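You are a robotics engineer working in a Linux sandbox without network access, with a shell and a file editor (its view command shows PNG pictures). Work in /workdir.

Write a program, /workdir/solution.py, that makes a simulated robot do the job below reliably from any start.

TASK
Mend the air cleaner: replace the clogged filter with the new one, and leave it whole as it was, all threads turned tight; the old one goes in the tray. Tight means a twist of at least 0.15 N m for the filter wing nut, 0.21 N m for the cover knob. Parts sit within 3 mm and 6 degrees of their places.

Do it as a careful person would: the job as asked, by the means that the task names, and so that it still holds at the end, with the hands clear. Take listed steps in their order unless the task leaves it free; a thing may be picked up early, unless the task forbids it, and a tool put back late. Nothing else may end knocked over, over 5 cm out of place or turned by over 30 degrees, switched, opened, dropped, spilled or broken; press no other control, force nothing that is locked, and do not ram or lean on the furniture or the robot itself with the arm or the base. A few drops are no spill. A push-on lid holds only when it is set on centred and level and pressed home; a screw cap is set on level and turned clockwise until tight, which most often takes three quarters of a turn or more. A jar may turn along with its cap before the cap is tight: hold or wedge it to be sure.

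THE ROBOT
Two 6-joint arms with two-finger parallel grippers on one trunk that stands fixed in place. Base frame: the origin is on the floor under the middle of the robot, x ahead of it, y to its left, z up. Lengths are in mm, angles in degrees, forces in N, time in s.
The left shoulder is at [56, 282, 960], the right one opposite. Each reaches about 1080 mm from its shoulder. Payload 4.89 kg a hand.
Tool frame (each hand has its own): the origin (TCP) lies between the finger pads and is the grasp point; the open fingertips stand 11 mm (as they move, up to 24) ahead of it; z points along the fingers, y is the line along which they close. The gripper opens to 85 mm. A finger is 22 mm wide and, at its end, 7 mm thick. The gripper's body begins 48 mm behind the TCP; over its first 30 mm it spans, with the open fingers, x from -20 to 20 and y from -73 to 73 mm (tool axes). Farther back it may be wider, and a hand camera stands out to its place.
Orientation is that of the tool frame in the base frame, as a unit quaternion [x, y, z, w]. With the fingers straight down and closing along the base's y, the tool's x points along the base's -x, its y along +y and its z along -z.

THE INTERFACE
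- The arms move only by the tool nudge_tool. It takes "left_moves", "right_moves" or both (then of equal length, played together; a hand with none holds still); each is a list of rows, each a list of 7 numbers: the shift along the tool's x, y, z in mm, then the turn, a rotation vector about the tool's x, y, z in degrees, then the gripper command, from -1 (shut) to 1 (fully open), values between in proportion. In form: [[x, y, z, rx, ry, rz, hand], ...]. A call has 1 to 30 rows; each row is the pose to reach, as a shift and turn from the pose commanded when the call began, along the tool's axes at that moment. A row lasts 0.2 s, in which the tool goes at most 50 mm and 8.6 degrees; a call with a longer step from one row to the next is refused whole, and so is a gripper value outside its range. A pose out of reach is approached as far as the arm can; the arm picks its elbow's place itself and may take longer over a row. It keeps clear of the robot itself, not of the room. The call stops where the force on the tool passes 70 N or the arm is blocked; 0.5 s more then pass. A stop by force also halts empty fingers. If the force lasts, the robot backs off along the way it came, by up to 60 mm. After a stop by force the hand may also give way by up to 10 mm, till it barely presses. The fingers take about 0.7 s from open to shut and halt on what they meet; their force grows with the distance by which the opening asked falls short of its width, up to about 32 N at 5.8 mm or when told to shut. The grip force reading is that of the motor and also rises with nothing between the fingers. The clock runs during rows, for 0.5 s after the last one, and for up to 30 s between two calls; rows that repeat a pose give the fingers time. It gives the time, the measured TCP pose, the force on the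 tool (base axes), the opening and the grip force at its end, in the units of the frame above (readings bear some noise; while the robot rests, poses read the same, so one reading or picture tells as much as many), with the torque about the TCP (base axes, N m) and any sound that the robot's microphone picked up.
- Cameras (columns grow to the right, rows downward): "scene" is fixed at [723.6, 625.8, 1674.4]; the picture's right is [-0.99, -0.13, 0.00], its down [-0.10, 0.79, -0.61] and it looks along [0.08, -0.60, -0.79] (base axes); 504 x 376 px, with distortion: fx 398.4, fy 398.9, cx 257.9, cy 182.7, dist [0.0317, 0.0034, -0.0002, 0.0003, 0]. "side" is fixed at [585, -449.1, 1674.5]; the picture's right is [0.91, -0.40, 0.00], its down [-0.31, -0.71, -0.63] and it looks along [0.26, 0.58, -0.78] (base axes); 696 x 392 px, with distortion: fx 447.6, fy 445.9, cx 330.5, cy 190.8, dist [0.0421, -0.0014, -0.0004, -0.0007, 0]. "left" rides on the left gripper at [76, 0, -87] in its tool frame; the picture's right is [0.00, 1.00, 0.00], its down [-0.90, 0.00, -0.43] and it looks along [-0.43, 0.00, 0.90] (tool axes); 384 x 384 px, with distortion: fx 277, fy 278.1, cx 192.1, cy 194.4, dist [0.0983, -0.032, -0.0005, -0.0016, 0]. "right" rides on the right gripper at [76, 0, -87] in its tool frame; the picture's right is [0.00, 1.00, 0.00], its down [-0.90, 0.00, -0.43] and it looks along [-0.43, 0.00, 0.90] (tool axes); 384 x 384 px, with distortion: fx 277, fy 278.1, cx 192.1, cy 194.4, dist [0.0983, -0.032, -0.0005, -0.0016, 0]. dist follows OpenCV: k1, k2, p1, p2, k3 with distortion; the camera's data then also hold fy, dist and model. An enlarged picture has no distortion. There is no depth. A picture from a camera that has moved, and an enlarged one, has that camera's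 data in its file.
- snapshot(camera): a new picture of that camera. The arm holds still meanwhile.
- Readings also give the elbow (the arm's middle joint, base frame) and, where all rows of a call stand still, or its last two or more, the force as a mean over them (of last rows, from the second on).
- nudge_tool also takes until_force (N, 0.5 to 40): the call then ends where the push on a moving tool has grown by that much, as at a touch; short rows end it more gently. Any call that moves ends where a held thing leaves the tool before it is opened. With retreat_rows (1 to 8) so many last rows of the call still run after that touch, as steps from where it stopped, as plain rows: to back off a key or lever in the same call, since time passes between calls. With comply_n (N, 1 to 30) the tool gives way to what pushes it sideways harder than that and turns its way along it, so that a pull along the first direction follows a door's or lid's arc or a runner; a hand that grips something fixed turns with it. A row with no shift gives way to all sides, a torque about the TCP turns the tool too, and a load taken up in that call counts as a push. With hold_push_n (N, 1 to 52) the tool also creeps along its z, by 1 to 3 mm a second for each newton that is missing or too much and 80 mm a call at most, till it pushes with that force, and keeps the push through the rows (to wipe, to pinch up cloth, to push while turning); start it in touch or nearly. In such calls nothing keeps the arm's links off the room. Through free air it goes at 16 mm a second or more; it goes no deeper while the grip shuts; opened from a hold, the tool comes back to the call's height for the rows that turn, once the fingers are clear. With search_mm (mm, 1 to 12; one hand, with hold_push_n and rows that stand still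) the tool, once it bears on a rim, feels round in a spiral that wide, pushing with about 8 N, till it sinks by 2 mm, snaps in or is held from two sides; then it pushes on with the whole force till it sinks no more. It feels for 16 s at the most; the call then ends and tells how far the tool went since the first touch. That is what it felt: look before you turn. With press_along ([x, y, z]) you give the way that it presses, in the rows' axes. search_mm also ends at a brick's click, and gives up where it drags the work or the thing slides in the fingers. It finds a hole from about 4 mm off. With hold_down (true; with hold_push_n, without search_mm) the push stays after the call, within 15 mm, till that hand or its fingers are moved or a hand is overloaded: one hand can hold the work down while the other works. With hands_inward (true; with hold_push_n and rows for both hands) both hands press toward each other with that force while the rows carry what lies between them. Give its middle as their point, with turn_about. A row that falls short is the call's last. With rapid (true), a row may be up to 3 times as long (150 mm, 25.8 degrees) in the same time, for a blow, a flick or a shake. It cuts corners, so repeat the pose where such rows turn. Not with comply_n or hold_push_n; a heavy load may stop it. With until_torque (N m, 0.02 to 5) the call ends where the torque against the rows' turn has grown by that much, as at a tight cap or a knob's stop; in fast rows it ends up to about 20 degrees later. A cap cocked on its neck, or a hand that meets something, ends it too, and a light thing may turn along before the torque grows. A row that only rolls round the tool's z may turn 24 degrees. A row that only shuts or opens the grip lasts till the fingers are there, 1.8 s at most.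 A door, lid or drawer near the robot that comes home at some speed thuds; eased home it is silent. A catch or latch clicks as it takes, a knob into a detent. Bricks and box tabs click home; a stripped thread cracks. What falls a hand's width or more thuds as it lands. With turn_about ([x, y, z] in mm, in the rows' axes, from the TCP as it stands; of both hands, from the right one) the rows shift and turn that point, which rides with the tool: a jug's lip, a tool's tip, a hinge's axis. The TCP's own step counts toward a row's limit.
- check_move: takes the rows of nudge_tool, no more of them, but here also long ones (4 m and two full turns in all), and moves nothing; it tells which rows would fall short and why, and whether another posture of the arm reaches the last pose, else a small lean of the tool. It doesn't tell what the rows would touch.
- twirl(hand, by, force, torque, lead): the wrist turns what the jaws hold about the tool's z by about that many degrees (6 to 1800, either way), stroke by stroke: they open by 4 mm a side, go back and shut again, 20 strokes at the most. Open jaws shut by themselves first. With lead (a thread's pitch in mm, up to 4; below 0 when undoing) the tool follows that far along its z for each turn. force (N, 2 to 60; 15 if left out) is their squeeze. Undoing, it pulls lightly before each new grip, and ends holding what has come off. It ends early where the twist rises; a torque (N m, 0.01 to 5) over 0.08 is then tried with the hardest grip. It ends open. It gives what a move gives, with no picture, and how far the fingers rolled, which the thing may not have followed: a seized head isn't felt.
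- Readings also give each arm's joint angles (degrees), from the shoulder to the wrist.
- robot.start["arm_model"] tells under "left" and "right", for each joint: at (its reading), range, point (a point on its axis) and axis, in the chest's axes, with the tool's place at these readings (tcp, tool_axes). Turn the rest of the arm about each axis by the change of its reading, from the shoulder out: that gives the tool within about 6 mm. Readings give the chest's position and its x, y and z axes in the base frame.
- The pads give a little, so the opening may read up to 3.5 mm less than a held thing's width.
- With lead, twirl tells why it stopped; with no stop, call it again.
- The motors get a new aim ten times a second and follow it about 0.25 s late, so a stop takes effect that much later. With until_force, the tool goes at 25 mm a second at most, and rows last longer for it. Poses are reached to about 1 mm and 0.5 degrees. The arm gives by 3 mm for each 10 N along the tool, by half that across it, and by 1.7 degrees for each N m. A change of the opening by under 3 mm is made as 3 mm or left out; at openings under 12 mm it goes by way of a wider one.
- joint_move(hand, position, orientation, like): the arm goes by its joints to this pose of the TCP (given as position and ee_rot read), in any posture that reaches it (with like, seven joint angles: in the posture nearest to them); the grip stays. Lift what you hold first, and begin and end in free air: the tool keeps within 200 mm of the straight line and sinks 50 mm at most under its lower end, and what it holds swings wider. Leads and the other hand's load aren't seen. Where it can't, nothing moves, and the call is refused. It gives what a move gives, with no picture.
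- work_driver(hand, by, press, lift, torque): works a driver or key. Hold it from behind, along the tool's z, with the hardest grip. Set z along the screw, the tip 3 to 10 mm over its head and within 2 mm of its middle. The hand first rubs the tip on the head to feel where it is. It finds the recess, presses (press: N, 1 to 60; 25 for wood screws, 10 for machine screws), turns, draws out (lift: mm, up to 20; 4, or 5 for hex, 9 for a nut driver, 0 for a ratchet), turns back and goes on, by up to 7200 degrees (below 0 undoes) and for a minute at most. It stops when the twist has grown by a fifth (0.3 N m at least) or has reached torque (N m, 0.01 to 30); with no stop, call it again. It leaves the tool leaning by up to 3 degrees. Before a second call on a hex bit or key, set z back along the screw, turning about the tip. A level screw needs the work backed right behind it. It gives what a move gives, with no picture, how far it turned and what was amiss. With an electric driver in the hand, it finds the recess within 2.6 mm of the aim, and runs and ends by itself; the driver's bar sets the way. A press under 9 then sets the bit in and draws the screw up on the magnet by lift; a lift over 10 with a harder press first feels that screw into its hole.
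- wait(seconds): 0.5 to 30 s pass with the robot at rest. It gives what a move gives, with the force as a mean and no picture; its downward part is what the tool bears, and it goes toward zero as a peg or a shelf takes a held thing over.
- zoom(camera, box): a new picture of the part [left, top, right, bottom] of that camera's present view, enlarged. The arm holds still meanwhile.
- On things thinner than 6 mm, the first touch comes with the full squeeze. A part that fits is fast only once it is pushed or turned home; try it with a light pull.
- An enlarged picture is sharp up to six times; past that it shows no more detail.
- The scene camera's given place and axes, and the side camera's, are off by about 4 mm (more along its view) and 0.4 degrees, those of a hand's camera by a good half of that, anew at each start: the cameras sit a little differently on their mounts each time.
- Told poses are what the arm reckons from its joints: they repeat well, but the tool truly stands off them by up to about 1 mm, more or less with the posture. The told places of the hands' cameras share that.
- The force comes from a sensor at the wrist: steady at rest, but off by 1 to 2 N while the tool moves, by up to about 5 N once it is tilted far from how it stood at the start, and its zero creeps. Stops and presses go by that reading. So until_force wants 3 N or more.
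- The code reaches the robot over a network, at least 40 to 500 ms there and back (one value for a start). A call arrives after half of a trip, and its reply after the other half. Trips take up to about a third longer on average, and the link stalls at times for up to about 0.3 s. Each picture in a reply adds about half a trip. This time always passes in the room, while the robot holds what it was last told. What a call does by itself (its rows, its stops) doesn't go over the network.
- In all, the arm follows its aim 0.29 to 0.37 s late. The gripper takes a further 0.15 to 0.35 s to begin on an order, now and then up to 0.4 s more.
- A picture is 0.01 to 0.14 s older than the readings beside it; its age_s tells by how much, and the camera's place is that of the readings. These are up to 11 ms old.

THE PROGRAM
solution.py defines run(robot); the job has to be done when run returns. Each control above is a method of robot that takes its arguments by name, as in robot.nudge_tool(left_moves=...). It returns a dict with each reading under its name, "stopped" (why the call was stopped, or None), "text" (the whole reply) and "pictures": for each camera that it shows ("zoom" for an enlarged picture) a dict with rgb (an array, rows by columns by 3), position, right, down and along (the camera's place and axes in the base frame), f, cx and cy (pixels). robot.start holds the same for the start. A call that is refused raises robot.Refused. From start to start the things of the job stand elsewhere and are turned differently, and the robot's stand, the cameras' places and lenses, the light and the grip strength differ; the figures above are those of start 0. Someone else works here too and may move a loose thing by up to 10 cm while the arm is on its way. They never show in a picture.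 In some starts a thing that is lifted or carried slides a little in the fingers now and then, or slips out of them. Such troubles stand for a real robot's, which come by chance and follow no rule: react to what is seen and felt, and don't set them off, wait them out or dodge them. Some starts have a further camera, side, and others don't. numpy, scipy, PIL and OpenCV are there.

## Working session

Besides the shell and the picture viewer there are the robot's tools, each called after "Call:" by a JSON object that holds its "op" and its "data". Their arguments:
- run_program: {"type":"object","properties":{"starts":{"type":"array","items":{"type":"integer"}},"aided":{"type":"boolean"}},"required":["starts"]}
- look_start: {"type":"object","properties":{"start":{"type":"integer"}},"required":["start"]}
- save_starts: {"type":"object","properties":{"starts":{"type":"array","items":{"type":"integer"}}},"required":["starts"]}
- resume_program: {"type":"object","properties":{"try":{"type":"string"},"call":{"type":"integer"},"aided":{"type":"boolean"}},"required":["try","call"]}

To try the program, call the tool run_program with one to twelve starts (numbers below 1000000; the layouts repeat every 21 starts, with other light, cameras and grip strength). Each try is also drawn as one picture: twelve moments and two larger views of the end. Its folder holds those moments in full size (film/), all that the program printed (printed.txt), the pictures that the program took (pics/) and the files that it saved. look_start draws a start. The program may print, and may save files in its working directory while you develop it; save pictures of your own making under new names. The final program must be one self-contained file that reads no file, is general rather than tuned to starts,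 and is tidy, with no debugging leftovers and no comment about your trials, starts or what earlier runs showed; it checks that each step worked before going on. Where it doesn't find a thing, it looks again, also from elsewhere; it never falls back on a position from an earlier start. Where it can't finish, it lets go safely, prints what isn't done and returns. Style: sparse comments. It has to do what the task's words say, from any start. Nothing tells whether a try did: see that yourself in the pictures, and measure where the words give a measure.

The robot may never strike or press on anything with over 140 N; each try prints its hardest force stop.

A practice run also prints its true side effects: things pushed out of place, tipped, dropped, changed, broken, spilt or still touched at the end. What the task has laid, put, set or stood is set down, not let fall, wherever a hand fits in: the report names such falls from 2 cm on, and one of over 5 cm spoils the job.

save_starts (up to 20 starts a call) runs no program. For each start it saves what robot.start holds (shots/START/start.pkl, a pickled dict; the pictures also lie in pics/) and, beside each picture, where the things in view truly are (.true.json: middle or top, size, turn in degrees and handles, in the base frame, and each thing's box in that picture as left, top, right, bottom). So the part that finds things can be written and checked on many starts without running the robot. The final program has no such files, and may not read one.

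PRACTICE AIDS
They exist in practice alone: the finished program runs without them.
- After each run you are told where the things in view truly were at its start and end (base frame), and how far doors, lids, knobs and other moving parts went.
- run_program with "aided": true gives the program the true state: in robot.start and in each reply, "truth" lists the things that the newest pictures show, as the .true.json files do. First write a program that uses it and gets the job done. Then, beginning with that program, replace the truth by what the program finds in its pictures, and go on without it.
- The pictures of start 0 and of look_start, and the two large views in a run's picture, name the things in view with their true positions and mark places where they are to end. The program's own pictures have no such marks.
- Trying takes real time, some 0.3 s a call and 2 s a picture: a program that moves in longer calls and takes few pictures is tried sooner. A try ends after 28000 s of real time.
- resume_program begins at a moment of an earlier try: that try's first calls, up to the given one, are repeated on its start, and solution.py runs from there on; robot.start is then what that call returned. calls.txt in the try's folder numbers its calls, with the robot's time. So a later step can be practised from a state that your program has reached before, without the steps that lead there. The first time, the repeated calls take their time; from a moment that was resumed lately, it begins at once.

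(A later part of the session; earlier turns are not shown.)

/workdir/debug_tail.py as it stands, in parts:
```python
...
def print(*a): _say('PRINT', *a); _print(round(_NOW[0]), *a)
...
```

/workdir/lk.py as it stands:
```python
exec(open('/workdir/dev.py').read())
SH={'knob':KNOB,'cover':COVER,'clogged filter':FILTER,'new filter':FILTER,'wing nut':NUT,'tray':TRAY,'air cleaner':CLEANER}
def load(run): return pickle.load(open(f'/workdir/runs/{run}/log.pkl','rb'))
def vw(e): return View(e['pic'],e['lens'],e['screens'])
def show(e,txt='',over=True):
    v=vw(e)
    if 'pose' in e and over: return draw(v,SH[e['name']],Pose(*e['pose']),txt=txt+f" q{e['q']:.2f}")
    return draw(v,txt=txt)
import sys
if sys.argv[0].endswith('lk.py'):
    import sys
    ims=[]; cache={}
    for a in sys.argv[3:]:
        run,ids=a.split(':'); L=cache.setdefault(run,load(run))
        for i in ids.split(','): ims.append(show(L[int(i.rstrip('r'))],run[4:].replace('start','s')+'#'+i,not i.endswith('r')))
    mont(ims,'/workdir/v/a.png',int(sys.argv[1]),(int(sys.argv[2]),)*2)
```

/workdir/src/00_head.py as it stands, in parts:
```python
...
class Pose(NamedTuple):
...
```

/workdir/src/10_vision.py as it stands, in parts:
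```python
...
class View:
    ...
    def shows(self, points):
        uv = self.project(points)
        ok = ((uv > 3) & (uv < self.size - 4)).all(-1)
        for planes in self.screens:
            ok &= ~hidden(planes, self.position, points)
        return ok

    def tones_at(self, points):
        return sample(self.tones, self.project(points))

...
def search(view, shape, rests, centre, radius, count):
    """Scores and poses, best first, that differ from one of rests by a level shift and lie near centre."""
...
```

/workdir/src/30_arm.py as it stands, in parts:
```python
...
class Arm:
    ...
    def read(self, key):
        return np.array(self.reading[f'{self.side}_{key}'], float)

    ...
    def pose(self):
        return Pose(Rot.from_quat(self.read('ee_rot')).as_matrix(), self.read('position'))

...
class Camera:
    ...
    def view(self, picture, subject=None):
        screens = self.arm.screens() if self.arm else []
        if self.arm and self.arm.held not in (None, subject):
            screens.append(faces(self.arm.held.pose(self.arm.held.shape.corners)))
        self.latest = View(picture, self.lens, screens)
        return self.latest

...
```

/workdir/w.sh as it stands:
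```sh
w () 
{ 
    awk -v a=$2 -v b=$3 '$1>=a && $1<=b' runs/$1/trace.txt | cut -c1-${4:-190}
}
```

```bash
cd /workdir; . w.sh; for s in 2 19 25 27 38; do echo "=== $s"; grep -n "DROP\|PRINT" runs/020_start$s/trace.txt | tail -3 | cut -c1-150;  grep "inspect" runs/020_start$s/trace.txt | tail -3 | cut -c1-200; grep STUD runs/020_start$s/trace.txt; done
```

```text
=== 2
248: 411.4 DROP clogged filter [ 813.1 -195.8  989.3]
249: 414.9 PRINT Trying again: the clogged filter slipped out of the fingers.
260: 420.3 PRINT Stopped: the clogged filter can't be reached. Not done: put the clogged filter in the tray, fit the new filter, fit the wing nut, fit
 420.3   inspect#26 right clogged filter [1084.1 -150.7  765.6] yaw 89 tilt 87 moved [ -2.1 -48.6  -0. ] q 0.24 true [858.0, -482.0, 764.0] yaw 136.0 tilt 90
 420.3   inspect#27 right clogged filter [ 881.8 -397.   765. ] yaw 27 tilt 89 moved [-45.2 -19.8  -0. ] q 0.55 true [858.0, -482.0, 764.0] yaw 136.0 tilt 90
 420.3   inspect#28 right clogged filter [1083.9 -199.   765.1] yaw 92 tilt 92 moved [ 0.7 -1.1  1.6] q 0.22 true [858.0, -482.0, 764.0] yaw 136.0 tilt 90
  34.1 STUD [ 820.8 -149.5  740.6] 357 [0.97, -0.78, 7.05, -0.05, -0.06, -0.01, 0.6]
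=== 19
262: 471.3 DROP clogged filter [835.9 106.2 989.5]
263: 474.9 PRINT Trying again: the clogged filter slipped out of the fingers.
274: 480.5 PRINT Stopped: the clogged filter can't be reached. Not done: put the clogged filter in the tray, fit the new filter, fit the wing nut, fit
 480.5   inspect#27 left clogged filter [1111.8  128.8  764.5] yaw -84 tilt 89 moved [ 9.4  1.  -0. ] q 0.27 true [690.0, 60.0, 765.0] yaw 17.0 tilt 0
 480.5   inspect#28 left clogged filter [994.5  -2.2 764.1] yaw 72 tilt 90 moved [-11.3   1.3   0.3] q 0.5 true [690.0, 60.0, 765.0] yaw 17.0 tilt 0
 480.5   inspect#29 left clogged filter [1150.2  125.7  764.5] yaw 99 tilt 91 moved [-4.2 -1.7  1.2] q 0.4 true [690.0, 60.0, 765.0] yaw 17.0 tilt 0
  35.7 STUD [819.5 198.6 740.2] 0 [-1.92, 1.54, 0.66, 0.23, 0.22, -0.06, 0.08]
=== 25
257: 417.0 DROP clogged filter [821.9  18.1 911.7]
258: 420.3 PRINT Trying again: the clogged filter slipped out of the fingers.
269: 425.5 PRINT Stopped: the clogged filter can't be reached. Not done: put the clogged filter in the tray, fit the new filter, fit the wing nut, fit
 425.5   inspect#20 left clogged filter [1151.7   23.1  765.3] yaw 89 tilt 93 moved [ 14.5 -25.    2. ] q 0.43 true [857.0, 111.0, 763.0] yaw 21.0 tilt 90
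 425.5   inspect#21 left clogged filter [1133.6   23.1  764.9] yaw 92 tilt 91 moved [-0.6  1.5  1. ] q 0.39 true [857.0, 111.0, 763.0] yaw 21.0 tilt 90
 425.5   inspect#22 left clogged filter [1133.3   69.8  764.4] yaw -86 tilt 90 moved [ 3.2 49.   0. ] q 0.69 true [857.0, 111.0, 763.0] yaw 21.0 tilt 90
  32.0 STUD [820.7 251.5 740.6] 0 [-1.03, -0.02, 0.42, 0.14, -0.11, 0.06, -0.05]
=== 27
345: 649.3 PRINT Trying again: the new filter slipped out of the fingers.
494: 913.6 PRINT Trying again: the cover isn't where it was.
521: 953.3 PRINT Stopped: the knob can't be reached. Not done: fit the knob.
 923.1   inspect#63 left cover [762.8 275.1 779.9] yaw 3 tilt 0 moved [-0.2  0.2  0. ] q 0.8 true [763.0, 275.0, 781.0] yaw -26.0 tilt 0
 928.5   inspect#64 left cover [762.8 274.8 779.9] yaw 4 tilt 0 moved [-0.  -0.2  0. ] q 0.8 true [763.0, 275.0, 781.0] yaw -26.0 tilt 0
 953.3   inspect#66 left cover [820.6 100.4 891.3] yaw 1 tilt 0 moved [ 0.1  0.4 -0.5] q 0.62 true [820.0, 100.0, 893.0] yaw -26.0 tilt 0
  40.7 STUD [820.6 100.1 738.8] 0 [0.46, 0.55, -1.58, -0.16, -0.08, 0.03, 0.02]
=== 38
632:1151.3 PRINT Trying again: the knob slipped out of the fingers.
644:1172.2 PRINT Trying again: the knob isn't where it was.
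670:1209.4 PRINT Stopped: the knob can't be reached. Not done: fit the knob.
1209.4   inspect#97 left knob [867.7 285.2 756.9] yaw -167 tilt 98 moved [ 4.5 -1.8 13.7] q 0.63 true [877.0, 288.0, 749.0] yaw -124.0 tilt 180
1209.4   inspect#98 left knob [871.8 307.4 756.7] yaw -86 tilt 95 moved [-5.8  2.8  1.3] q 0.34 true [877.0, 288.0, 749.0] yaw -124.0 tilt 180
1209.4   inspect#99 left knob [920.7 249.8 756.4] yaw -75 tilt 91 moved [-6.1 10.1  0.4] q 0.38 true [877.0, 288.0, 749.0] yaw -124.0 tilt 180
  37.3 STUD [820.9 149.4 740. ] 3 [-0.43, -1.43, -2.85, 0.17, -0.05, 0.04, -0.27]
```

```bash
cd /workdir; . w.sh; w 020_start21 468 505 190; for r in runs/018_*; do grep -H "slipped" $r/printed.txt; done
```

```text
 470.1     play l 2 [ 690.2 -192.5  787.2    0.     0. ] at [ 689.8 -192.   787.5] 0 w 73.1 Fz 0.5 Mz 0.02 [-0.3 -0.1] {'until_force': 5} 
 470.1   inspect#24 left clogged filter [ 690.2 -192.5  765.3] yaw 1 tilt 0 moved [0.1 0.  0.1] q 0.84 true [691.0, -191.0, 765.0] yaw -173.0 tilt 0
 472.9     play l 1 [ 690.2 -192.5  787.2    0.     0. ] at [ 689.9 -192.   787.8] 0 w 46.9 Fz 0.7 Mz 0.01 [-0.2  0.3]  
 474.5     play l 4 [ 690.2 -192.5  830.6    0.     0. ] at [ 689.7 -191.9  830.7] 0 w 46.9 Fz -0.3 Mz -0.02 [-0.3 -0.4]  
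 477.3     play l 10 [797.9 -68.  901.2   0.    0. ] at [799.  -68.5 901. ] 0 w 46.9 Fz -0.1 Mz 0.0 [-0.1  0.3]  
 477.3   inspect#25 left tray [802.8 -74.1 752.6] yaw 76 tilt 0 moved [ 5.  -6.1 -0.1] q 0.86 true [805.0, -73.0, 752.0] yaw 75.0 tilt 0
 477.3 > set_down left [802.9 -74.1 744.1]
 479.5     play l 5 [802.7 -74.1 813.7   0.    0. ] at [802.3 -74.4 813.9] 0 w 46.9 Fz -0.3 Mz 0.0 [0.1 0.1]  
 482.1     play l 12 [802.7 -74.1 779.7   0.    0. ] at [802.5 -74.2 792. ] 0 w 46.9 Fz 1.1 Mz 0.01 [0.6 0.5] {'until_force': 4} stopped in row 10 (left hand): the force on the tool changed
 483.7     play l 1 [802.5 -74.2 792.   -0.1   0.2] at [802.5 -74.2 792. ] 0 w 72.1 Fz 0.3 Mz 0.0 [0.7 0.3]  
 485.1     play l 3 [802.3 -74.2 834.6  -0.1   0.2] at [802.8 -74.4 835.1] 0 w 72.1 Fz -0.5 Mz -0.01 [-0.1  0.1]  
 485.1   inspect#26 left clogged filter [803.  -75.1 769.1] yaw 0 tilt 0 moved [ 0.3 -1.   0.1] q 0.82 true [804.0, -74.0, 769.0] yaw -173.0 tilt 0
 485.1   inspect#27 left tray [803.4 -74.3 752.7] yaw 76 tilt 0 moved [ 0.6 -0.2  0.1] q 0.84 true [805.0, -73.0, 752.0] yaw 75.0 tilt 0
 485.1 > pick new filter 
 485.1   PLAN new filter tilt 0 left [663.1  52.9 787.2   0.    0. ] 72
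 488.5     play l 6 [663.1  52.9 830.5   0.    0. ] at [663.1  53.3 829.4] 0 w 72.1 Fz -0.1 Mz 0.0 [0.3 0. ]  
 488.5   inspect#28 left new filter [662.8  51.5 765.1] yaw -1 tilt 0 moved [-0.3 -1.4  0. ] q 0.76 true [664.0, 53.0, 765.0] yaw -56.0 tilt 0
 488.5   PLAN new filter tilt 0 left [662.8  51.5 787.2   0.    0. ] 72
 489.8     play l 1 [662.8  51.5 830.5   0.    0. ] at [662.3  51.6 830.7] 0 w 72.1 Fz 0.9 Mz 0.0 [ 0.4 -0.3]  
 492.3     play l 2 [662.8  51.5 787.2   0.    0. ] at [662.1  51.6 787.6] 0 w 72.1 Fz 0.3 Mz 0.01 [0.4 0.2] {'until_force': 5} 
 492.3   inspect#29 left new filter [662.9  51.4 765.2] yaw 0 tilt 0 moved [ 0.1 -0.1  0.1] q 0.81 true [664.0, 53.0, 765.0] yaw -56.0 tilt 0
 494.6     play l 1 [662.8  51.5 787.2   0.    0. ] at [662.1  51.6 787.6] 0 w 47.3 Fz 0.0 Mz 0.01 [0.3 0.3]  
 496.1     play l 4 [662.8  51.5 830.5   0.    0. ] at [662.7  51.9 830.6] 0 w 47.3 Fz -0.4 Mz 0.0 [0.5 0.3]  
 496.1 > mount new filter
 498.5     play l 7 [708.2  80.1 937.3  -0.1  -0. ] at [708.5  79.8 938. ] 0 w 47.3 Fz -0.4 Mz -0.01 [-0.2  0.4]  
 500.0     play l 4 [734.2  96.2 998.3  -0.1  -0. ] at [734.   95.5 998.1] 0 w 56.1 Fz -0.5 Mz -0.02 [ 0.  -0.2]  
 500.0 DROP new filter [734.7  95.7 975.6]
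 503.1 PRINT Trying again: the new filter slipped out of the fingers.
 503.1 > relocate new filter
 504.5     play l 3 [ 734.2   96.2 1038.3   -0.1   -0. ] at [ 734.6   95.5 1038.6] 0 w 0.0 Fz -0.3 Mz -0.02 [-0.1  0. ]  
runs/018_start11/printed.txt:379 Trying again: the wing nut slipped out of the fingers.
runs/018_start12/printed.txt:442 Trying again: the new filter slipped out of the fingers.
runs/018_start5/printed.txt:438 Trying again: the clogged filter slipped out of the fingers.
runs/018_start9/printed.txt:419 Trying again: the wing nut slipped out of the fingers.
```

```bash
cd /workdir; cat > t12.py <<'EOF'
import re,glob,collections,numpy as np
D=collections.defaultdict(list)
for f in sorted(glob.glob('runs/02[01]_*/trace.txt')+glob.glob('runs/018_*/trace.txt')):
    infind=False
    for l in open(f):
        if '> ' in l: infind='> find' in l
        m=re.search(r'inspect#(\d+) (\w+) (.*?) \[(.*?)\] yaw (\S+) tilt (\S+) .* q (\S+) true \[(.*?)\] yaw (\S+) tilt (\S+)',l)
        if m:
            p=np.array(m[4].split(),float); t=np.array(m[8].split(','),float)
            d=np.hypot(*(p-t)[:2]); tl=float(m[6]); tt=float(m[10]) if m[10]!='None' else 0
            ok='ok' if d<15 and abs(tl-tt)<25 else 'class' if d<20 else 'false'
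            D[m[3],'find' if infind else 'conf','hand' if m[2] in('left','right') else 'fixed',ok].append((float(m[7]),f[5:-10]+'#'+m[1],p,tl))
for k in sorted(D):
    q=np.array([x[0] for x in D[k]])
    print(k,len(q),np.percentile(q,[0,10,50,90,100]).round(2))
print()
for k in sorted(D):
    if k[3]!='ok':
        for x in D[k]:
            if x[0]>0.48: print(k,x)
EOF
python3 t12.py
```

```text
('air cleaner', 'find', 'hand', 'class') 1 [0.35 0.35 0.35 0.35 0.35]
('air cleaner', 'find', 'hand', 'false') 8 [0.15 0.16 0.2  0.32 0.34]
('air cleaner', 'find', 'hand', 'ok') 41 [0.37 0.58 0.68 0.79 0.87]
('clogged filter', 'conf', 'hand', 'class') 18 [0.38 0.44 0.47 0.51 0.53]
('clogged filter', 'conf', 'hand', 'false') 1 [0.84 0.84 0.84 0.84 0.84]
('clogged filter', 'conf', 'hand', 'ok') 153 [0.27 0.43 0.75 0.83 0.89]
('clogged filter', 'find', 'fixed', 'false') 77 [0.11 0.14 0.2  0.26 0.27]
('clogged filter', 'find', 'fixed', 'ok') 12 [0.38 0.38 0.42 0.45 0.46]
('clogged filter', 'find', 'hand', 'class') 1 [0.72 0.72 0.72 0.72 0.72]
('clogged filter', 'find', 'hand', 'false') 22 [0.22 0.23 0.38 0.5  0.69]
('clogged filter', 'find', 'hand', 'ok') 32 [0.26 0.29 0.64 0.83 0.85]
('cover', 'conf', 'hand', 'false') 2 [0.02 0.04 0.14 0.24 0.26]
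('cover', 'conf', 'hand', 'ok') 113 [0.61 0.73 0.85 0.9  0.93]
('cover', 'find', 'fixed', 'false') 7 [0.23 0.26 0.34 0.41 0.42]
('cover', 'find', 'fixed', 'ok') 1 [0.79 0.79 0.79 0.79 0.79]
('cover', 'find', 'hand', 'false') 29 [0.08 0.19 0.36 0.47 0.73]
('cover', 'find', 'hand', 'ok') 12 [0.76 0.82 0.86 0.89 0.9 ]
('knob', 'conf', 'hand', 'false') 4 [0.   0.06 0.2  0.35 0.41]
('knob', 'conf', 'hand', 'ok') 256 [0.66 0.76 0.82 0.88 0.93]
('knob', 'find', 'fixed', 'class') 2 [0.41 0.41 0.43 0.45 0.45]
('knob', 'find', 'fixed', 'false') 10 [0.22 0.26 0.3  0.42 0.46]
('knob', 'find', 'fixed', 'ok') 1 [0.73 0.73 0.73 0.73 0.73]
('knob', 'find', 'hand', 'class') 1 [0.63 0.63 0.63 0.63 0.63]
('knob', 'find', 'hand', 'false') 27 [0.   0.22 0.41 0.58 0.67]
('knob', 'find', 'hand', 'ok') 8 [0.62 0.72 0.79 0.82 0.86]
('new filter', 'conf', 'hand', 'class') 2 [0.68 0.68 0.68 0.68 0.68]
('new filter', 'conf', 'hand', 'false') 3 [0.02 0.03 0.06 0.22 0.26]
('new filter', 'conf', 'hand', 'ok') 166 [0.58 0.66 0.73 0.8  0.84]
('new filter', 'find', 'hand', 'class') 1 [0.81 0.81 0.81 0.81 0.81]
('new filter', 'find', 'hand', 'false') 3 [0.23 0.25 0.34 0.4  0.42]
('new filter', 'find', 'hand', 'ok') 46 [0.53 0.67 0.72 0.76 0.78]
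('tray', 'conf', 'hand', 'ok') 79 [0.55 0.64 0.78 0.89 0.93]
('tray', 'find', 'hand', 'false') 48 [0.21 0.24 0.3  0.39 0.42]
('tray', 'find', 'hand', 'ok') 36 [0.64 0.66 0.77 0.86 0.91]
('wing nut', 'conf', 'hand', 'false') 1 [0.14 0.14 0.14 0.14 0.14]
('wing nut', 'conf', 'hand', 'ok') 148 [0.08 0.52 0.66 0.79 0.85]
('wing nut', 'find', 'fixed', 'false') 8 [0.13 0.14 0.22 0.23 0.24]
('wing nut', 'find', 'hand', 'class') 3 [0.13 0.14 0.16 0.16 0.16]
('wing nut', 'find', 'hand', 'false') 27 [0.11 0.14 0.2  0.54 0.57]
('wing nut', 'find', 'hand', 'ok') 10 [0.68 0.7  0.74 0.79 0.79]

('clogged filter', 'conf', 'hand', 'class') (0.49, '018_start5#19', array([695.3, 104.4, 764.9]), 180.0)
('clogged filter', 'conf', 'hand', 'class') (0.49, '018_start5#20', array([696.1, 104.5, 764.6]), 180.0)
('clogged filter', 'conf', 'hand', 'class') (0.51, '018_start5#21', array([696.5, 104.1, 764.5]), 180.0)
('clogged filter', 'conf', 'hand', 'class') (0.5, '018_start5#26', array([7.142e+02, 3.000e-01, 7.648e+02]), 180.0)
('clogged filter', 'conf', 'hand', 'class') (0.49, '018_start5#38', array([ 859.8, -110.6,  768.1]), 180.0)
('clogged filter', 'conf', 'hand', 'class') (0.53, '018_start5#41', array([ 860. , -110.7,  767.4]), 180.0)
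('clogged filter', 'conf', 'hand', 'class') (0.49, '018_start5#57', array([ 859.4, -110. ,  768.2]), 180.0)
('clogged filter', 'conf', 'hand', 'class') (0.51, '018_start5#65', array([691. , -69.6, 765.1]), 0.0)
('clogged filter', 'conf', 'hand', 'false') (0.84, '020_start38#32', array([685.9,  94.7, 766.1]), 84.0)
('clogged filter', 'find', 'hand', 'class') (0.72, '018_start5#18', array([692.5, 105.3, 765.1]), 180.0)
('clogged filter', 'find', 'hand', 'false') (0.5, '020_start19#28', array([994.5,  -2.2, 764.1]), 90.0)
('clogged filter', 'find', 'hand', 'false') (0.55, '020_start2#27', array([ 881.8, -397. ,  765. ]), 89.0)
('clogged filter', 'find', 'hand', 'false') (0.69, '020_start25#22', array([1133.3,   69.8,  764.4]), 90.0)
('cover', 'find', 'hand', 'false') (0.57, '020_start34#19', array([917.2, 214.9, 769.4]), 89.0)
('cover', 'find', 'hand', 'false') (0.52, '020_start34#20', array([852.8, 115.3, 780.8]), 180.0)
('cover', 'find', 'hand', 'false') (0.73, '020_start35#53', array([1115.7,  313.1,  768.8]), 90.0)
('knob', 'find', 'hand', 'class') (0.63, '020_start38#97', array([867.7, 285.2, 756.9]), 98.0)
('knob', 'find', 'hand', 'false') (0.51, '020_start22#15', array([838.2, 159.3, 757.1]), 90.0)
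('knob', 'find', 'hand', 'false') (0.58, '020_start22#16', array([805.3,  99.1, 757.4]), 93.0)
('knob', 'find', 'hand', 'false') (0.67, '020_start22#70', array([944.8, 382. , 757.3]), 86.0)
('knob', 'find', 'hand', 'false') (0.51, '020_start27#21', array([833.1, 119.7, 755. ]), 90.0)
('knob', 'find', 'hand', 'false') (0.55, '020_start28#18', array([591.8, 255.9, 756.3]), 91.0)
('knob', 'find', 'hand', 'false') (0.49, '020_start35#16', array([942.8, 252.4, 755.7]), 90.0)
('knob', 'find', 'hand', 'false') (0.58, '020_start35#17', array([839.8, 146.4, 755.8]), 91.0)
('knob', 'find', 'hand', 'false') (0.66, '020_start38#78', array([595.2, 200.1, 756.3]), 89.0)
('knob', 'find', 'hand', 'false') (0.49, '020_start38#82', array([656.4, 248.5, 752.3]), 36.0)
('new filter', 'conf', 'hand', 'class') (0.68, '018_start12#24', array([748.9, 178.1, 764.6]), 180.0)
('new filter', 'conf', 'hand', 'class') (0.68, '018_start12#25', array([749.2, 178.1, 764.8]), 180.0)
('new filter', 'find', 'hand', 'class') (0.81, '018_start12#23', array([748. , 178.5, 764.8]), 180.0)
('wing nut', 'find', 'hand', 'false') (0.52, '020_start3#20', array([819.2, 316. , 749. ]), 180.0)
('wing nut', 'find', 'hand', 'false') (0.57, '020_start3#21', array([871.7, 402.2, 747.3]), 117.0)
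('wing nut', 'find', 'hand', 'false') (0.57, '020_start3#22', array([872.7, 389.1, 750.1]), 74.0)
('wing nut', 'find', 'hand', 'false') (0.57, '020_start3#23', array([833.2, 337.5, 748. ]), 89.0)
```

```bash
cd /workdir; cat > t13.py <<'EOF'
exec(open('lk.py').read())
import re,glob,collections
D=collections.defaultdict(list)
def tint(view,shape,pose):
    pts=pose(shape.middle+0.6*(shape.corners-shape.middle))
    pts=np.vstack([pts,pose(shape.middle+0.3*(shape.corners-shape.middle))])
    ok=view.shows(pts)
    return np.median(view.tones_at(pts)[ok],0) if ok.any() else np.zeros(3)
for f in sorted(glob.glob('runs/02[01]_*/trace.txt')):
    L=load(f[5:-10])
    for l in open(f):
        m=re.search(r'inspect#(\d+) (\w+) (.*?) \[(.*?)\] yaw (\S+) tilt (\S+) .* q (\S+) true \[(.*?)\] yaw (\S+) tilt (\S+)',l)
        if m and float(m[7])>0.42 and m[3] not in('tray','air cleaner'):
            p=np.array(m[4].split(),float); t=np.array(m[8].split(','),float)
            d=np.hypot(*(p-t)[:2])
            e=L[int(m[1])]
            D[m[3],d<20].append((tint(vw(e),SH[e['name']],Pose(*e['pose'])),f[5:-10]+'#'+m[1],float(m[7]),p.round()))
np.set_printoptions(precision=2)
for k in sorted(D):
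    T=np.array([x[0] for x in D[k]])
    print(k,len(T),*[np.percentile(T[:,i],[0,5,50,95,100]).round(2) for i in range(3)])
    if not k[1]:
        for x in D[k]: print('    ',*x)
EOF
python3 t13.py
```

```text
('clogged filter', np.False_) 6 [2.88 3.01 3.93 5.22 5.37] [-1.45 -1.09  0.39  0.54  0.57] [0.08 0.08 0.12 0.55 0.64]
     [5.37 0.37 0.11] 020_start19#28 0.5 [994.  -2. 764.]
     [ 4.77 -0.02  0.1 ] 020_start2#27 0.55 [ 882. -397.  765.]
     [ 3.39 -1.45  0.64] 020_start22#26 0.45 [1028.  177.  766.]
     [3.4  0.42 0.12] 020_start25#20 0.43 [1152.   23.  765.]
     [2.88 0.57 0.08] 020_start25#22 0.69 [1133.   70.  764.]
     [4.45 0.45 0.29] 020_start38#32 0.84 [686.  95. 766.]
('clogged filter', np.True_) 100 [2.85 3.27 4.61 5.15 5.39] [-0.37 -0.21 -0.06  0.28  0.49] [-0.42 -0.11  0.12  0.47  0.78]
('cover', np.False_) 7 [4.28 4.49 5.03 5.26 5.28] [-0.05 -0.05  0.03  0.43  0.5 ] [-0.04  0.01  0.12  0.24  0.26]
     [5.28 0.05 0.18] 020_start34#19 0.57 [917. 215. 769.]
     [5.21 0.03 0.12] 020_start34#20 0.52 [853. 115. 781.]
     [ 5.03 -0.04 -0.04] 020_start35#19 0.43 [864. 126. 769.]
     [4.28 0.27 0.11] 020_start35#39 0.46 [1037.  306.  769.]
     [5.21 0.5  0.17] 020_start35#53 0.73 [1116.  313.  769.]
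     [4.98 0.02 0.26] 020_start38#18 0.46 [1078.  304.  771.]
     [ 5.03 -0.05  0.12] 020_start38#19 0.46 [851. 126. 781.]
('cover', np.True_) 89 [3.28 3.32 4.48 4.8  4.9 ] [-0.37 -0.3  -0.07  0.08  0.46] [-0.41 -0.27  0.06  0.22  0.38]
('knob', np.False_) 13 [3.5  3.74 4.23 5.39 5.54] [-0.67 -0.47  0.03  0.52  0.55] [-0.14 -0.11  0.18  0.47  0.73]
     [ 3.5  -0.67  0.73] 020_start22#15 0.51 [838. 159. 757.]
     [5.07 0.4  0.28] 020_start22#16 0.58 [805.  99. 757.]
     [4.67 0.5  0.22] 020_start22#70 0.67 [945. 382. 757.]
     [ 5.54 -0.    0.04] 020_start27#20 0.43 [886. 148. 755.]
     [ 4.15 -0.16  0.25] 020_start27#21 0.51 [833. 120. 755.]
     [ 4.23 -0.11 -0.14] 020_start28#18 0.55 [592. 256. 756.]
     [ 3.95  0.12 -0.02] 020_start35#14 0.45 [743.  47. 756.]
     [ 5.3  -0.    0.04] 020_start35#15 0.48 [765. 140. 756.]
     [4.16 0.04 0.1 ] 020_start35#16 0.49 [943. 252. 756.]
     [ 3.9  -0.33  0.22] 020_start35#17 0.58 [840. 146. 756.]
     [4.91 0.03 0.18] 020_start38#78 0.66 [595. 200. 756.]
     [ 4.01  0.35 -0.09] 020_start38#82 0.49 [656. 248. 752.]
     [4.83 0.55 0.29] 020_start38#94 0.46 [820. 139. 757.]
('knob', np.True_) 183 [3.68 3.94 5.3  5.51 5.53] [0.14 0.22 0.47 1.59 1.79] [0.11 0.2  0.49 1.8  2.12]
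('new filter', np.True_) 160 [4.2  4.38 4.81 5.19 5.43] [-1.19 -0.34 -0.04  0.41  0.42] [-0.36 -0.11  0.17  0.36  0.6 ]
('wing nut', np.False_) 4 [3.4  3.57 4.86 5.42 5.46] [-0.3  -0.26  0.13  0.48  0.51] [0.07 0.07 0.21 0.54 0.58]
     [ 4.5  -0.07  0.07] 020_start3#20 0.52 [819. 316. 749.]
     [5.46 0.33 0.33] 020_start3#21 0.57 [872. 402. 747.]
     [5.22 0.51 0.58] 020_start3#22 0.57 [873. 389. 750.]
     [ 3.4 -0.3  0.1] 020_start3#23 0.57 [833. 338. 748.]
('wing nut', np.True_) 107 [3.84 4.17 4.66 5.17 5.36] [-0.25 -0.13 -0.03  0.04  0.08] [-0.36 -0.15  0.04  0.16  0.17]
```

```bash
cd /workdir; . w.sh; grep "PLAN\|inspect\|PRINT\|DROP" runs/020_start28/trace.txt | awk '$1>480' | head -24 | cut -c1-200; echo; grep "PRINT\|DROP\|stopped in\|> " runs/020_start3/trace.txt | awk '$1>380' | head -30 | cut -c1-200
```

```text
 480.9   inspect#31 right clogged filter [708.5  16.1 764.2] yaw 58 tilt 89 moved [0.3 0.6 0. ] q 0.67 true [709.0, 16.0, 764.0] yaw 148.0 tilt 90
 480.9   PLAN clogged filter tilt 89 right [712.3  22.2 787.3  57.9   0. ] 72
 485.5   inspect#32 right clogged filter [708.7  15.8 764.2] yaw 58 tilt 89 moved [ 0.2 -0.3 -0. ] q 0.68 true [709.0, 16.0, 764.0] yaw 148.0 tilt 90
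 501.7   inspect#33 right clogged filter [711.7 -41.2 764. ] yaw -135 tilt 91 moved [ 1.7 -1.3  0.6] q 0.67 true [710.0, -39.0, 764.0] yaw -44.0 tilt 90
 501.7   PLAN clogged filter tilt 91 right [702.4 -50.6 770.2  45.3  45. ] 72
 508.4   inspect#34 right clogged filter [710.5 -37.5 764.2] yaw -135 tilt 89 moved [-1.3  3.8 -0.6] q 0.81 true [710.0, -39.0, 764.0] yaw -44.0 tilt 90
 508.4   PLAN clogged filter tilt 89 right [702.3 -45.8 772.1  45.4  30. ] 72
 510.4   inspect#35 right clogged filter [710.1 -38.4 764.4] yaw -135 tilt 88 moved [-0.4 -1.  -0. ] q 0.77 true [710.0, -39.0, 764.0] yaw -44.0 tilt 90
 510.4   PLAN clogged filter tilt 88 right [700.5 -48.  770.9  45.3  45. ] 72
 512.3   inspect#36 right clogged filter [710.7 -37.1 764.2] yaw -135 tilt 89 moved [0.6 1.3 0. ] q 0.8 true [710.0, -39.0, 764.0] yaw -44.0 tilt 90
 512.3   PLAN clogged filter tilt 89 right [701.2 -46.7 770.7  45.4  45. ] 72
 519.5   inspect#37 right clogged filter [720.1 -31.9 763.7] yaw -141 tilt 90 moved [11.2  3.3  0. ] q 0.75 true [710.0, -39.0, 764.0] yaw -44.0 tilt 90
 536.1   inspect#38 right clogged filter [692.4 -89.5 764.9] yaw -2 tilt 0 moved [2.2 0.6 0.1] q 0.76 true [690.0, -90.0, 765.0] yaw -65.0 tilt 0
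 536.1   PLAN clogged filter tilt 0 right [692.4 -89.6 786.9   0.    0. ] 72
 539.6   inspect#39 right clogged filter [691.1 -88.9 764.9] yaw 2 tilt 0 moved [-1.1  0.5  0. ] q 0.73 true [690.0, -90.0, 765.0] yaw -65.0 tilt 0
 539.6   PLAN clogged filter tilt 0 right [691.1 -88.9 786.9   0.    0. ] 72
 544.2   inspect#40 right clogged filter [691.2 -89.  765. ] yaw 1 tilt 0 moved [ 0.2 -0.   0.1] q 0.79 true [690.0, -90.0, 765.0] yaw -65.0 tilt 0
 551.9   inspect#41 right tray [ 863.4 -158.8  752.4] yaw 0 tilt 0 moved [ 3.2  2.7 -0. ] q 0.86 true [860.0, -160.0, 752.0] yaw -90.0 tilt 0
 560.1   inspect#42 right clogged filter [ 864.8 -158.3  768.9] yaw 3 tilt 0 moved [0.2 1.3 0.1] q 0.62 true [863.0, -159.0, 769.0] yaw -66.0 tilt 0
 560.1   inspect#43 right tray [ 862.5 -159.   752.4] yaw -1 tilt 0 moved [-0.9 -0.2  0.1] q 0.83 true [860.0, -160.0, 752.0] yaw -90.0 tilt 0
 560.1   PLAN new filter tilt 0 left [837.9 -20.  786.8   0.    0. ] 72
 572.2   inspect#44 left new filter [837.8 -18.5 764.8] yaw -1 tilt 0 moved [-0.1  1.5  0. ] q 0.76 true [838.0, -19.0, 765.0] yaw 30.0 tilt 0
 572.2   PLAN new filter tilt 0 left [837.7 -18.5 786.9   0.    0. ] 72
 576.2   inspect#45 left new filter [837.7 -18.5 764.9] yaw -2 tilt 0 moved [0.  0.1 0.1] q 0.8 true [838.0, -19.0, 765.0] yaw 30.0 tilt 0

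 414.0 > free_spot  [819.8 250.3 988.2] clogged filter
 414.0 > set_down left [690.  170.  739.5]
 416.6 DROP clogged filter [767.3 219.2 988.4]
 420.1 PRINT Trying again: the clogged filter slipped out of the fingers.
 420.1 > relocate clogged filter
 425.5 > find clogged filter
 425.5 > pick clogged filter 
 453.6 > set_down right [860.  -63.8 743.5]
 458.4     play r 12 [859.7 -63.8 778.8   0.    0. ] at [860.5 -62.9 791.1] 0 w 47.2 Fz 1.7 Mz 0.0 [-0.5  0. ] {'until_force': 4} stopped in row 10 (right hand): the force on the tool change
 461.3 > pick new filter 
 480.9 > mount new filter
 484.7 DROP new filter [790.7 161.2 974.9]
 488.1 PRINT Trying again: the new filter slipped out of the fingers.
 488.1 > relocate new filter
 493.5 > find new filter
 493.5 > pick new filter 
 514.2 PRINT Trying again: the new filter slipped out of the fingers.
 514.2 > relocate new filter
 516.3 > find new filter
 516.3 > pick new filter 
 532.1 > mount new filter
 545.1     play l 25 [820.2 249.9 901.7   0.    0. ] at [820.5 249.7 905.1] 0 w 45.5 Fz 1.3 Mz 0.02 [0.2 0.3] {'until_force': 4} stopped in row 25 (left hand): the force on the tool changed
 546.4 > spot_on_stud new filter
 548.6 > pick wing nut 
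 554.2     play l 6 [865.4 405.5 817.1 -65.7  15. ] at [864.4 401.2 829.6] -67 w 71.5 Fz -16.2 Mz 0.7 [-2.1 17.1]  stopped in row 6 (left hand): the force on the tool passed i
 554.2 PRINT Trying again: the arm was stopped on its way.
 554.2 > pick wing nut 
 556.2 PRINT Trying again: the arm was stopped on its way.
 556.2 > pick wing nut 
 581.7 PRINT Trying again: the wing nut doesn't stay in one place.
```

```bash
cd /workdir; . w.sh; grep "PLAN\|inspect\|PRINT\|DROP" runs/020_start28/trace.txt | awk '$1>580' | head -16 | cut -c1-200; echo; grep "PRINT\|DROP\|inspect\|PLAN" runs/020_start3/trace.txt | awk '($1>340&&$1<405)||($1>546&&$1<600)' | head -30 | cut -c1-200;  grep "PRINT\|DROP\|inspect\|PLAN" runs/020_start27/trace.txt | awk '($1>150&&$1<260)' | head -14 | cut -c1-200
```

```text
 586.6 DROP new filter [823.5 116.2 991. ]
 590.3 PRINT Trying again: the new filter slipped out of the fingers.
 597.9   inspect#46 left new filter [821.7 160.9 881. ] yaw -59 tilt 88 moved [-10.9  32.   22.3] q 0.26 true [948.0, -57.0, 764.0] yaw -22.0 tilt 90
 597.9   inspect#48 left new filter [947.5 -55.2 763.7] yaw -113 tilt 90 moved [20.4 41.6 -0. ] q 0.53 true [948.0, -57.0, 764.0] yaw -22.0 tilt 90
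 597.9   inspect#49 left new filter [1086.7   28.8  763.9] yaw -115 tilt 90 moved [23.5 31.8 -0. ] q 0.34 true [948.0, -57.0, 764.0] yaw -22.0 tilt 90
 597.9   inspect#50 left new filter [783.1 170.5 764.5] yaw -103 tilt 92 moved [-11.5   3.3   1.9] q 0.23 true [948.0, -57.0, 764.0] yaw -22.0 tilt 90
 597.9   inspect#51 left new filter [840.6 157.7 763.8] yaw 79 tilt 90 moved [-0.1  0.8  0.2] q 0.42 true [948.0, -57.0, 764.0] yaw -22.0 tilt 90
 597.9   PLAN new filter tilt 90 right [ 942.3  -67.6  770.1 -113.   -45. ] 72
 616.1   inspect#52 right new filter [950.6 -58.2 764.1] yaw -113 tilt 89 moved [ 3.  -2.9 -0. ] q 0.58 true [948.0, -57.0, 764.0] yaw -22.0 tilt 90
 616.1   PLAN new filter tilt 89 right [ 945.3  -70.6  770.6 -113.   -45. ] 72
 623.4   inspect#53 right new filter [949.7 -58.9 764.5] yaw -113 tilt 88 moved [-1.1 -0.7 -0.1] q 0.69 true [948.0, -57.0, 764.0] yaw -22.0 tilt 90
 640.4   inspect#54 right new filter [773.5  -8.7 764.8] yaw 0 tilt 180 moved [ 3.4  1.5 49.8] q 0.61 true [770.0, -10.0, 765.0] yaw 31.0 tilt 180
 640.4   PLAN new filter tilt 180 left [769.1  -8.7 785.5   0.   30. ] 72
 649.6   inspect#55 left new filter [770.2  -9.4 764.9] yaw -2 tilt 180 moved [-3.2 -0.6  0. ] q 0.67 true [770.0, -10.0, 765.0] yaw 31.0 tilt 180
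 649.6   PLAN new filter tilt 180 left [765.8  -9.4 785.5   0.   30. ] 72
 655.6   inspect#56 left new filter [770.5  -9.4 764.9] yaw -1 tilt 180 moved [ 0.3 -0.   0.1] q 0.68 true [770.0, -10.0, 765.0] yaw 31.0 tilt 180

 370.6 DROP wing nut [808.1 302.3 942. ]
 373.5 PRINT Trying again: the wing nut slipped out of the fingers.
 378.7   inspect#20 left wing nut [819.2 316.  749. ] yaw 71 tilt 180 moved [ 0.1 -0.6  0. ] q 0.52 true [811.0, 297.0, 831.0] yaw -107.0 tilt 0
 378.7   inspect#21 left wing nut [871.7 402.2 747.3] yaw 102 tilt 117 moved [-4.6 -1.4  0.5] q 0.57 true [811.0, 297.0, 831.0] yaw -107.0 tilt 0
 378.7   inspect#22 left wing nut [872.7 389.1 750.1] yaw 149 tilt 74 moved [-3.   1.  -0.5] q 0.57 true [811.0, 297.0, 831.0] yaw -107.0 tilt 0
 378.7   inspect#23 left wing nut [833.2 337.5 748. ] yaw 158 tilt 89 moved [ 0.5  0.3 -0.1] q 0.57 true [811.0, 297.0, 831.0] yaw -107.0 tilt 0
 548.6   inspect#42 left new filter [820.5 250.8 882.7] yaw -1 tilt 1 moved [1.  0.  0.3] q 0.69 true [820.0, 250.0, 883.0] yaw -15.0 tilt 0
 548.6   PLAN wing nut tilt 74 left [871.  393.  766.2 -65.7  15. ] 57
 554.2 PRINT Trying again: the arm was stopped on its way.
 554.2   PLAN wing nut tilt 74 left [871.  393.  766.2 -65.7  15. ] 57
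 556.2 PRINT Trying again: the arm was stopped on its way.
 556.2   PLAN wing nut tilt 74 left [871.  393.  766.2 -65.7  15. ] 57
 561.8   inspect#43 left wing nut [867.7 403.3 749.2] yaw -151 tilt 91 moved [-0.7 27.4  1.9] q 0.52 
 561.8   PLAN wing nut tilt 91 left [865.2 401.8 764.2  31.1   0. ] 50
 568.3   inspect#44 left wing nut [871.6 392.  747.9] yaw -1 tilt 93 moved [ -0.6 -25.   -0.9] q 0.59 
 568.3   PLAN wing nut tilt 93 left [867.8 401.3 765.1 -67.6  45. ] 58
 575.5   inspect#45 left wing nut [869.8 399.  748.6] yaw -140 tilt 85 moved [ 3.  20.  -0.6] q 0.58 
 575.5   PLAN wing nut tilt 85 left [867.5 397.8 764.   27.    0. ] 46
 581.7   inspect#46 left wing nut [868.4 404.8 746.8] yaw -176 tilt 115 moved [-8.7 10.1  3. ] q 0.57 
 581.7   PLAN wing nut tilt 115 left [868.3 404.1 763.9 -97.6   0. ] 52
 581.7 PRINT Trying again: the wing nut doesn't stay in one place.
 581.7   PLAN wing nut tilt 115 left [868.3 404.1 763.9 -97.6   0. ] 52
 588.1 PRINT Trying again: the arm was stopped on its way.
 588.1   PLAN wing nut tilt 115 left [868.3 404.1 763.9 -97.6   0. ] 52
 590.1 PRINT Trying again: the arm was stopped on its way.
 590.1   PLAN wing nut tilt 115 left [868.3 404.1 763.9 -97.6   0. ] 52
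 594.0 PRINT Trying again: the arm was stopped on its way.
 594.0   PLAN wing nut tilt 115 left [868.3 404.1 763.9 -97.6   0. ] 52
 596.1 PRINT Trying again: the arm was stopped on its way.
 596.1   PLAN wing nut tilt 115 left [868.3 404.1 763.9 -97.6   0. ] 52
 184.2 DROP knob [805.6 162.7 971.9]
 188.2 PRINT Trying again: the knob slipped out of the fingers.
 194.2   inspect#19 left knob [923.3 161.8 755.1] yaw 104 tilt 89 moved [  5.5 -19.   11.6] q 0.27 true [992.0, 53.0, 756.0] yaw -39.0 tilt 90
 194.2   inspect#20 left knob [886.5 147.9 755.3] yaw 162 tilt 93 moved [-1.8  0.4  0.8] q 0.43 true [992.0, 53.0, 756.0] yaw -39.0 tilt 90
 194.2   inspect#21 left knob [833.1 119.7 755. ] yaw -149 tilt 90 moved [ 1.8 -4.6 -0. ] q 0.51 true [992.0, 53.0, 756.0] yaw -39.0 tilt 90
 194.2   inspect#22 left knob [599.8 131.5 751. ] yaw 29 tilt 36 moved [ -1.9  -6.3 -11.2] q 0.25 true [992.0, 53.0, 756.0] yaw -39.0 tilt 90
 226.2 DROP cover [ 799.   194.7 1003.7]
 230.3 PRINT Trying again: the cover slipped out of the fingers.
 236.4   inspect#24 left cover [824.  154.3 779.8] yaw 3 tilt 0 moved [  2.7  -0.9 -82. ] q 0.84 true [824.0, 154.0, 781.0] yaw -82.0 tilt 0
 244.9   inspect#25 left wing nut [820.4 100.  916.3] yaw 90 tilt 0 moved [-0.2 -0.1  0. ] q 0.53 true [820.0, 100.0, 917.0] yaw -90.0 tilt 0
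```

```bash
cd /workdir; for r in $(grep -l slipped runs/0[01]*/printed.txt | xargs -n1 dirname); do [ -f $r/trace.txt ] || continue; echo == $r; grep -B4 "PRINT.*slipped" $r/trace.txt | cut -c1-140 | head -12; grep -A12 "PRINT.*slipped" $r/trace.txt | grep inspect | head -1 | cut -c1-200; done
```

```text
== runs/017_start1
 461.0 > set_down left [700.  -10.  739.4]
 462.2     play l 1 [ 818.7  150.4 1034.4    0.1    0.2] at [ 818.6  150.5 1034.2] 0 w 47.2 Fz -0.3 Mz -0.01  
 464.4     play l 7 [700.2  -9.8 869.4   0.    0. ] at [699.1 -10.1 870.3] 0 w 47.2 Fz 0.1 Mz 0.02  
 465.5     play l 2 [700.2  -9.8 808.4   0.    0. ] at [699.4  -9.8 809.6] 0 w 45.9 Fz 2.0 Mz 0.01  
 466.3 PRINT the clogged filter slipped out of the fingers; trying again.
--
 783.9   inspect#41 left cover [841.7 430.6 780.6] yaw 1 tilt 0 moved [0.3 0.  0.2] q 0.76 true [843.0, 430.0, 781.0] yaw -90.0 tilt 0
 786.5     play l 1 [841.4 430.5 809.8   0.    0. ] at [840.8 429.8 810.1] 0 w 58.1 Fz 0.8 Mz 0.02  
 788.0     play l 4 [841.4 430.5 858.8   0.    0. ] at [840.8 430.  859. ] 0 w 58.1 Fz -0.5 Mz -0.01  
 788.0 > mount cover
 789.9 PRINT the cover slipped out of the fingers; trying again.
 468.4   inspect#22 left clogged filter [698.  -22.7 764.2] yaw 2 tilt 0 moved [ 1.8 -0.2 -0.1] q 0.78 true [700.0, -24.0, 765.0] yaw -75.0 tilt 0
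== runs/018_start11
 372.9     play l 2 [821.   49.9 988.8  90.    0. ] at [821.2  49.5 989. ] 90 w 16.4 Fz 0.6 Mz -0.02 [-0.6 -0.4] {'until_force': 15} 
 372.9 > free_spot  [771.  269.9 738.8] wing nut
 372.9 > set_down left [690.  340.  738.8]
 373.9     play l 1 [ 821.2   49.5 1003.8   90.2    0.1] at [ 821.2   49.5 1003.7] 90 w 16.4 Fz 0.4 Mz -0.01 [-0.6 -0.9]  
 378.9 PRINT Trying again: the wing nut slipped out of the fingers.
 382.7   inspect#22 left wing nut [707.3 295.8 747.9] yaw -1 tilt 0 moved [ 0.9 -0.3 -0. ] q 0.68 true [707.0, 296.0, 749.0] yaw -1.0 tilt 0
== runs/018_start12
 435.1   inspect#21 left new filter [750.3 204.9 764.9] yaw 2 tilt 1 moved [0.1 0.1 0. ] q 0.82 true [750.0, 206.0, 765.0] yaw 71.0 tilt 0
 437.8     play l 1 [750.2 204.8 793.9   0.    0. ] at [750.4 205.  794.2] 0 w 46.4 Fz 0.0 Mz 0.0 [-0.5  0.3]  
 439.5     play l 4 [750.2 204.8 830.3   0.    0. ] at [750.6 204.8 830.9] 0 w 46.4 Fz -0.6 Mz -0.02 [-0.9  0. ]  
 439.5 > mount new filter
 442.2 PRINT Trying again: the new filter slipped out of the fingers.
 446.1   inspect#23 left new filter [748.  178.5 764.8] yaw -3 tilt 180 moved [-0.3  0.8 49.8] q 0.81 true [748.0, 179.0, 765.0] yaw 75.0 tilt 0
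== runs/018_start5
 430.3 > free_spot  [819.5 199.8 989. ] clogged filter
 430.3 > set_down left [690.  120.  740.2]
 431.6     play l 1 [ 819.5  199.8 1020.2    0.2   -0.2] at [ 819.6  200.1 1019.8] 0 w 47.2 Fz -0.8 Mz -0.01 [0.  0.2]  
 434.5     play l 10 [689.9 120.  960.2   0.   -0. ] at [690.4 120.4 959.9] 0 w 47.2 Fz -0.6 Mz 0.0 [0.5 0.6]  
 437.7 PRINT Trying again: the clogged filter slipped out of the fingers.
 441.0   inspect#18 left clogged filter [692.5 105.3 765.1] yaw 1 tilt 180 moved [ 0.5  0.5 -0. ] q 0.72 true [693.0, 104.0, 765.0] yaw -96.0 tilt 0
== runs/018_start9
 414.4     play l 2 [819.5  98.4 990.2  90.    0. ] at [819.3  98.6 989.9] 90 w 16.4 Fz -0.7 Mz -0.01 [0.4 0.8] {'until_force': 15} 
 414.4 > free_spot  [769.5 318.4 740.2] wing nut
 414.4 > set_down left [700.  230.  740.2]
 415.9     play l 1 [ 819.3   98.6 1005.2   90.    -0.3] at [ 819.3   98.6 1005.6] 90 w 16.4 Fz -1.1 Mz -0.01 [-0.3  0.1]  
 418.9 PRINT Trying again: the wing nut slipped out of the fingers.
 423.1   inspect#22 left wing nut [746.4 175.7 749.3] yaw 18 tilt 0 moved [-0.6  0.7 -0. ] q 0.76 true [747.0, 177.0, 749.0] yaw 18.0 tilt 0
```

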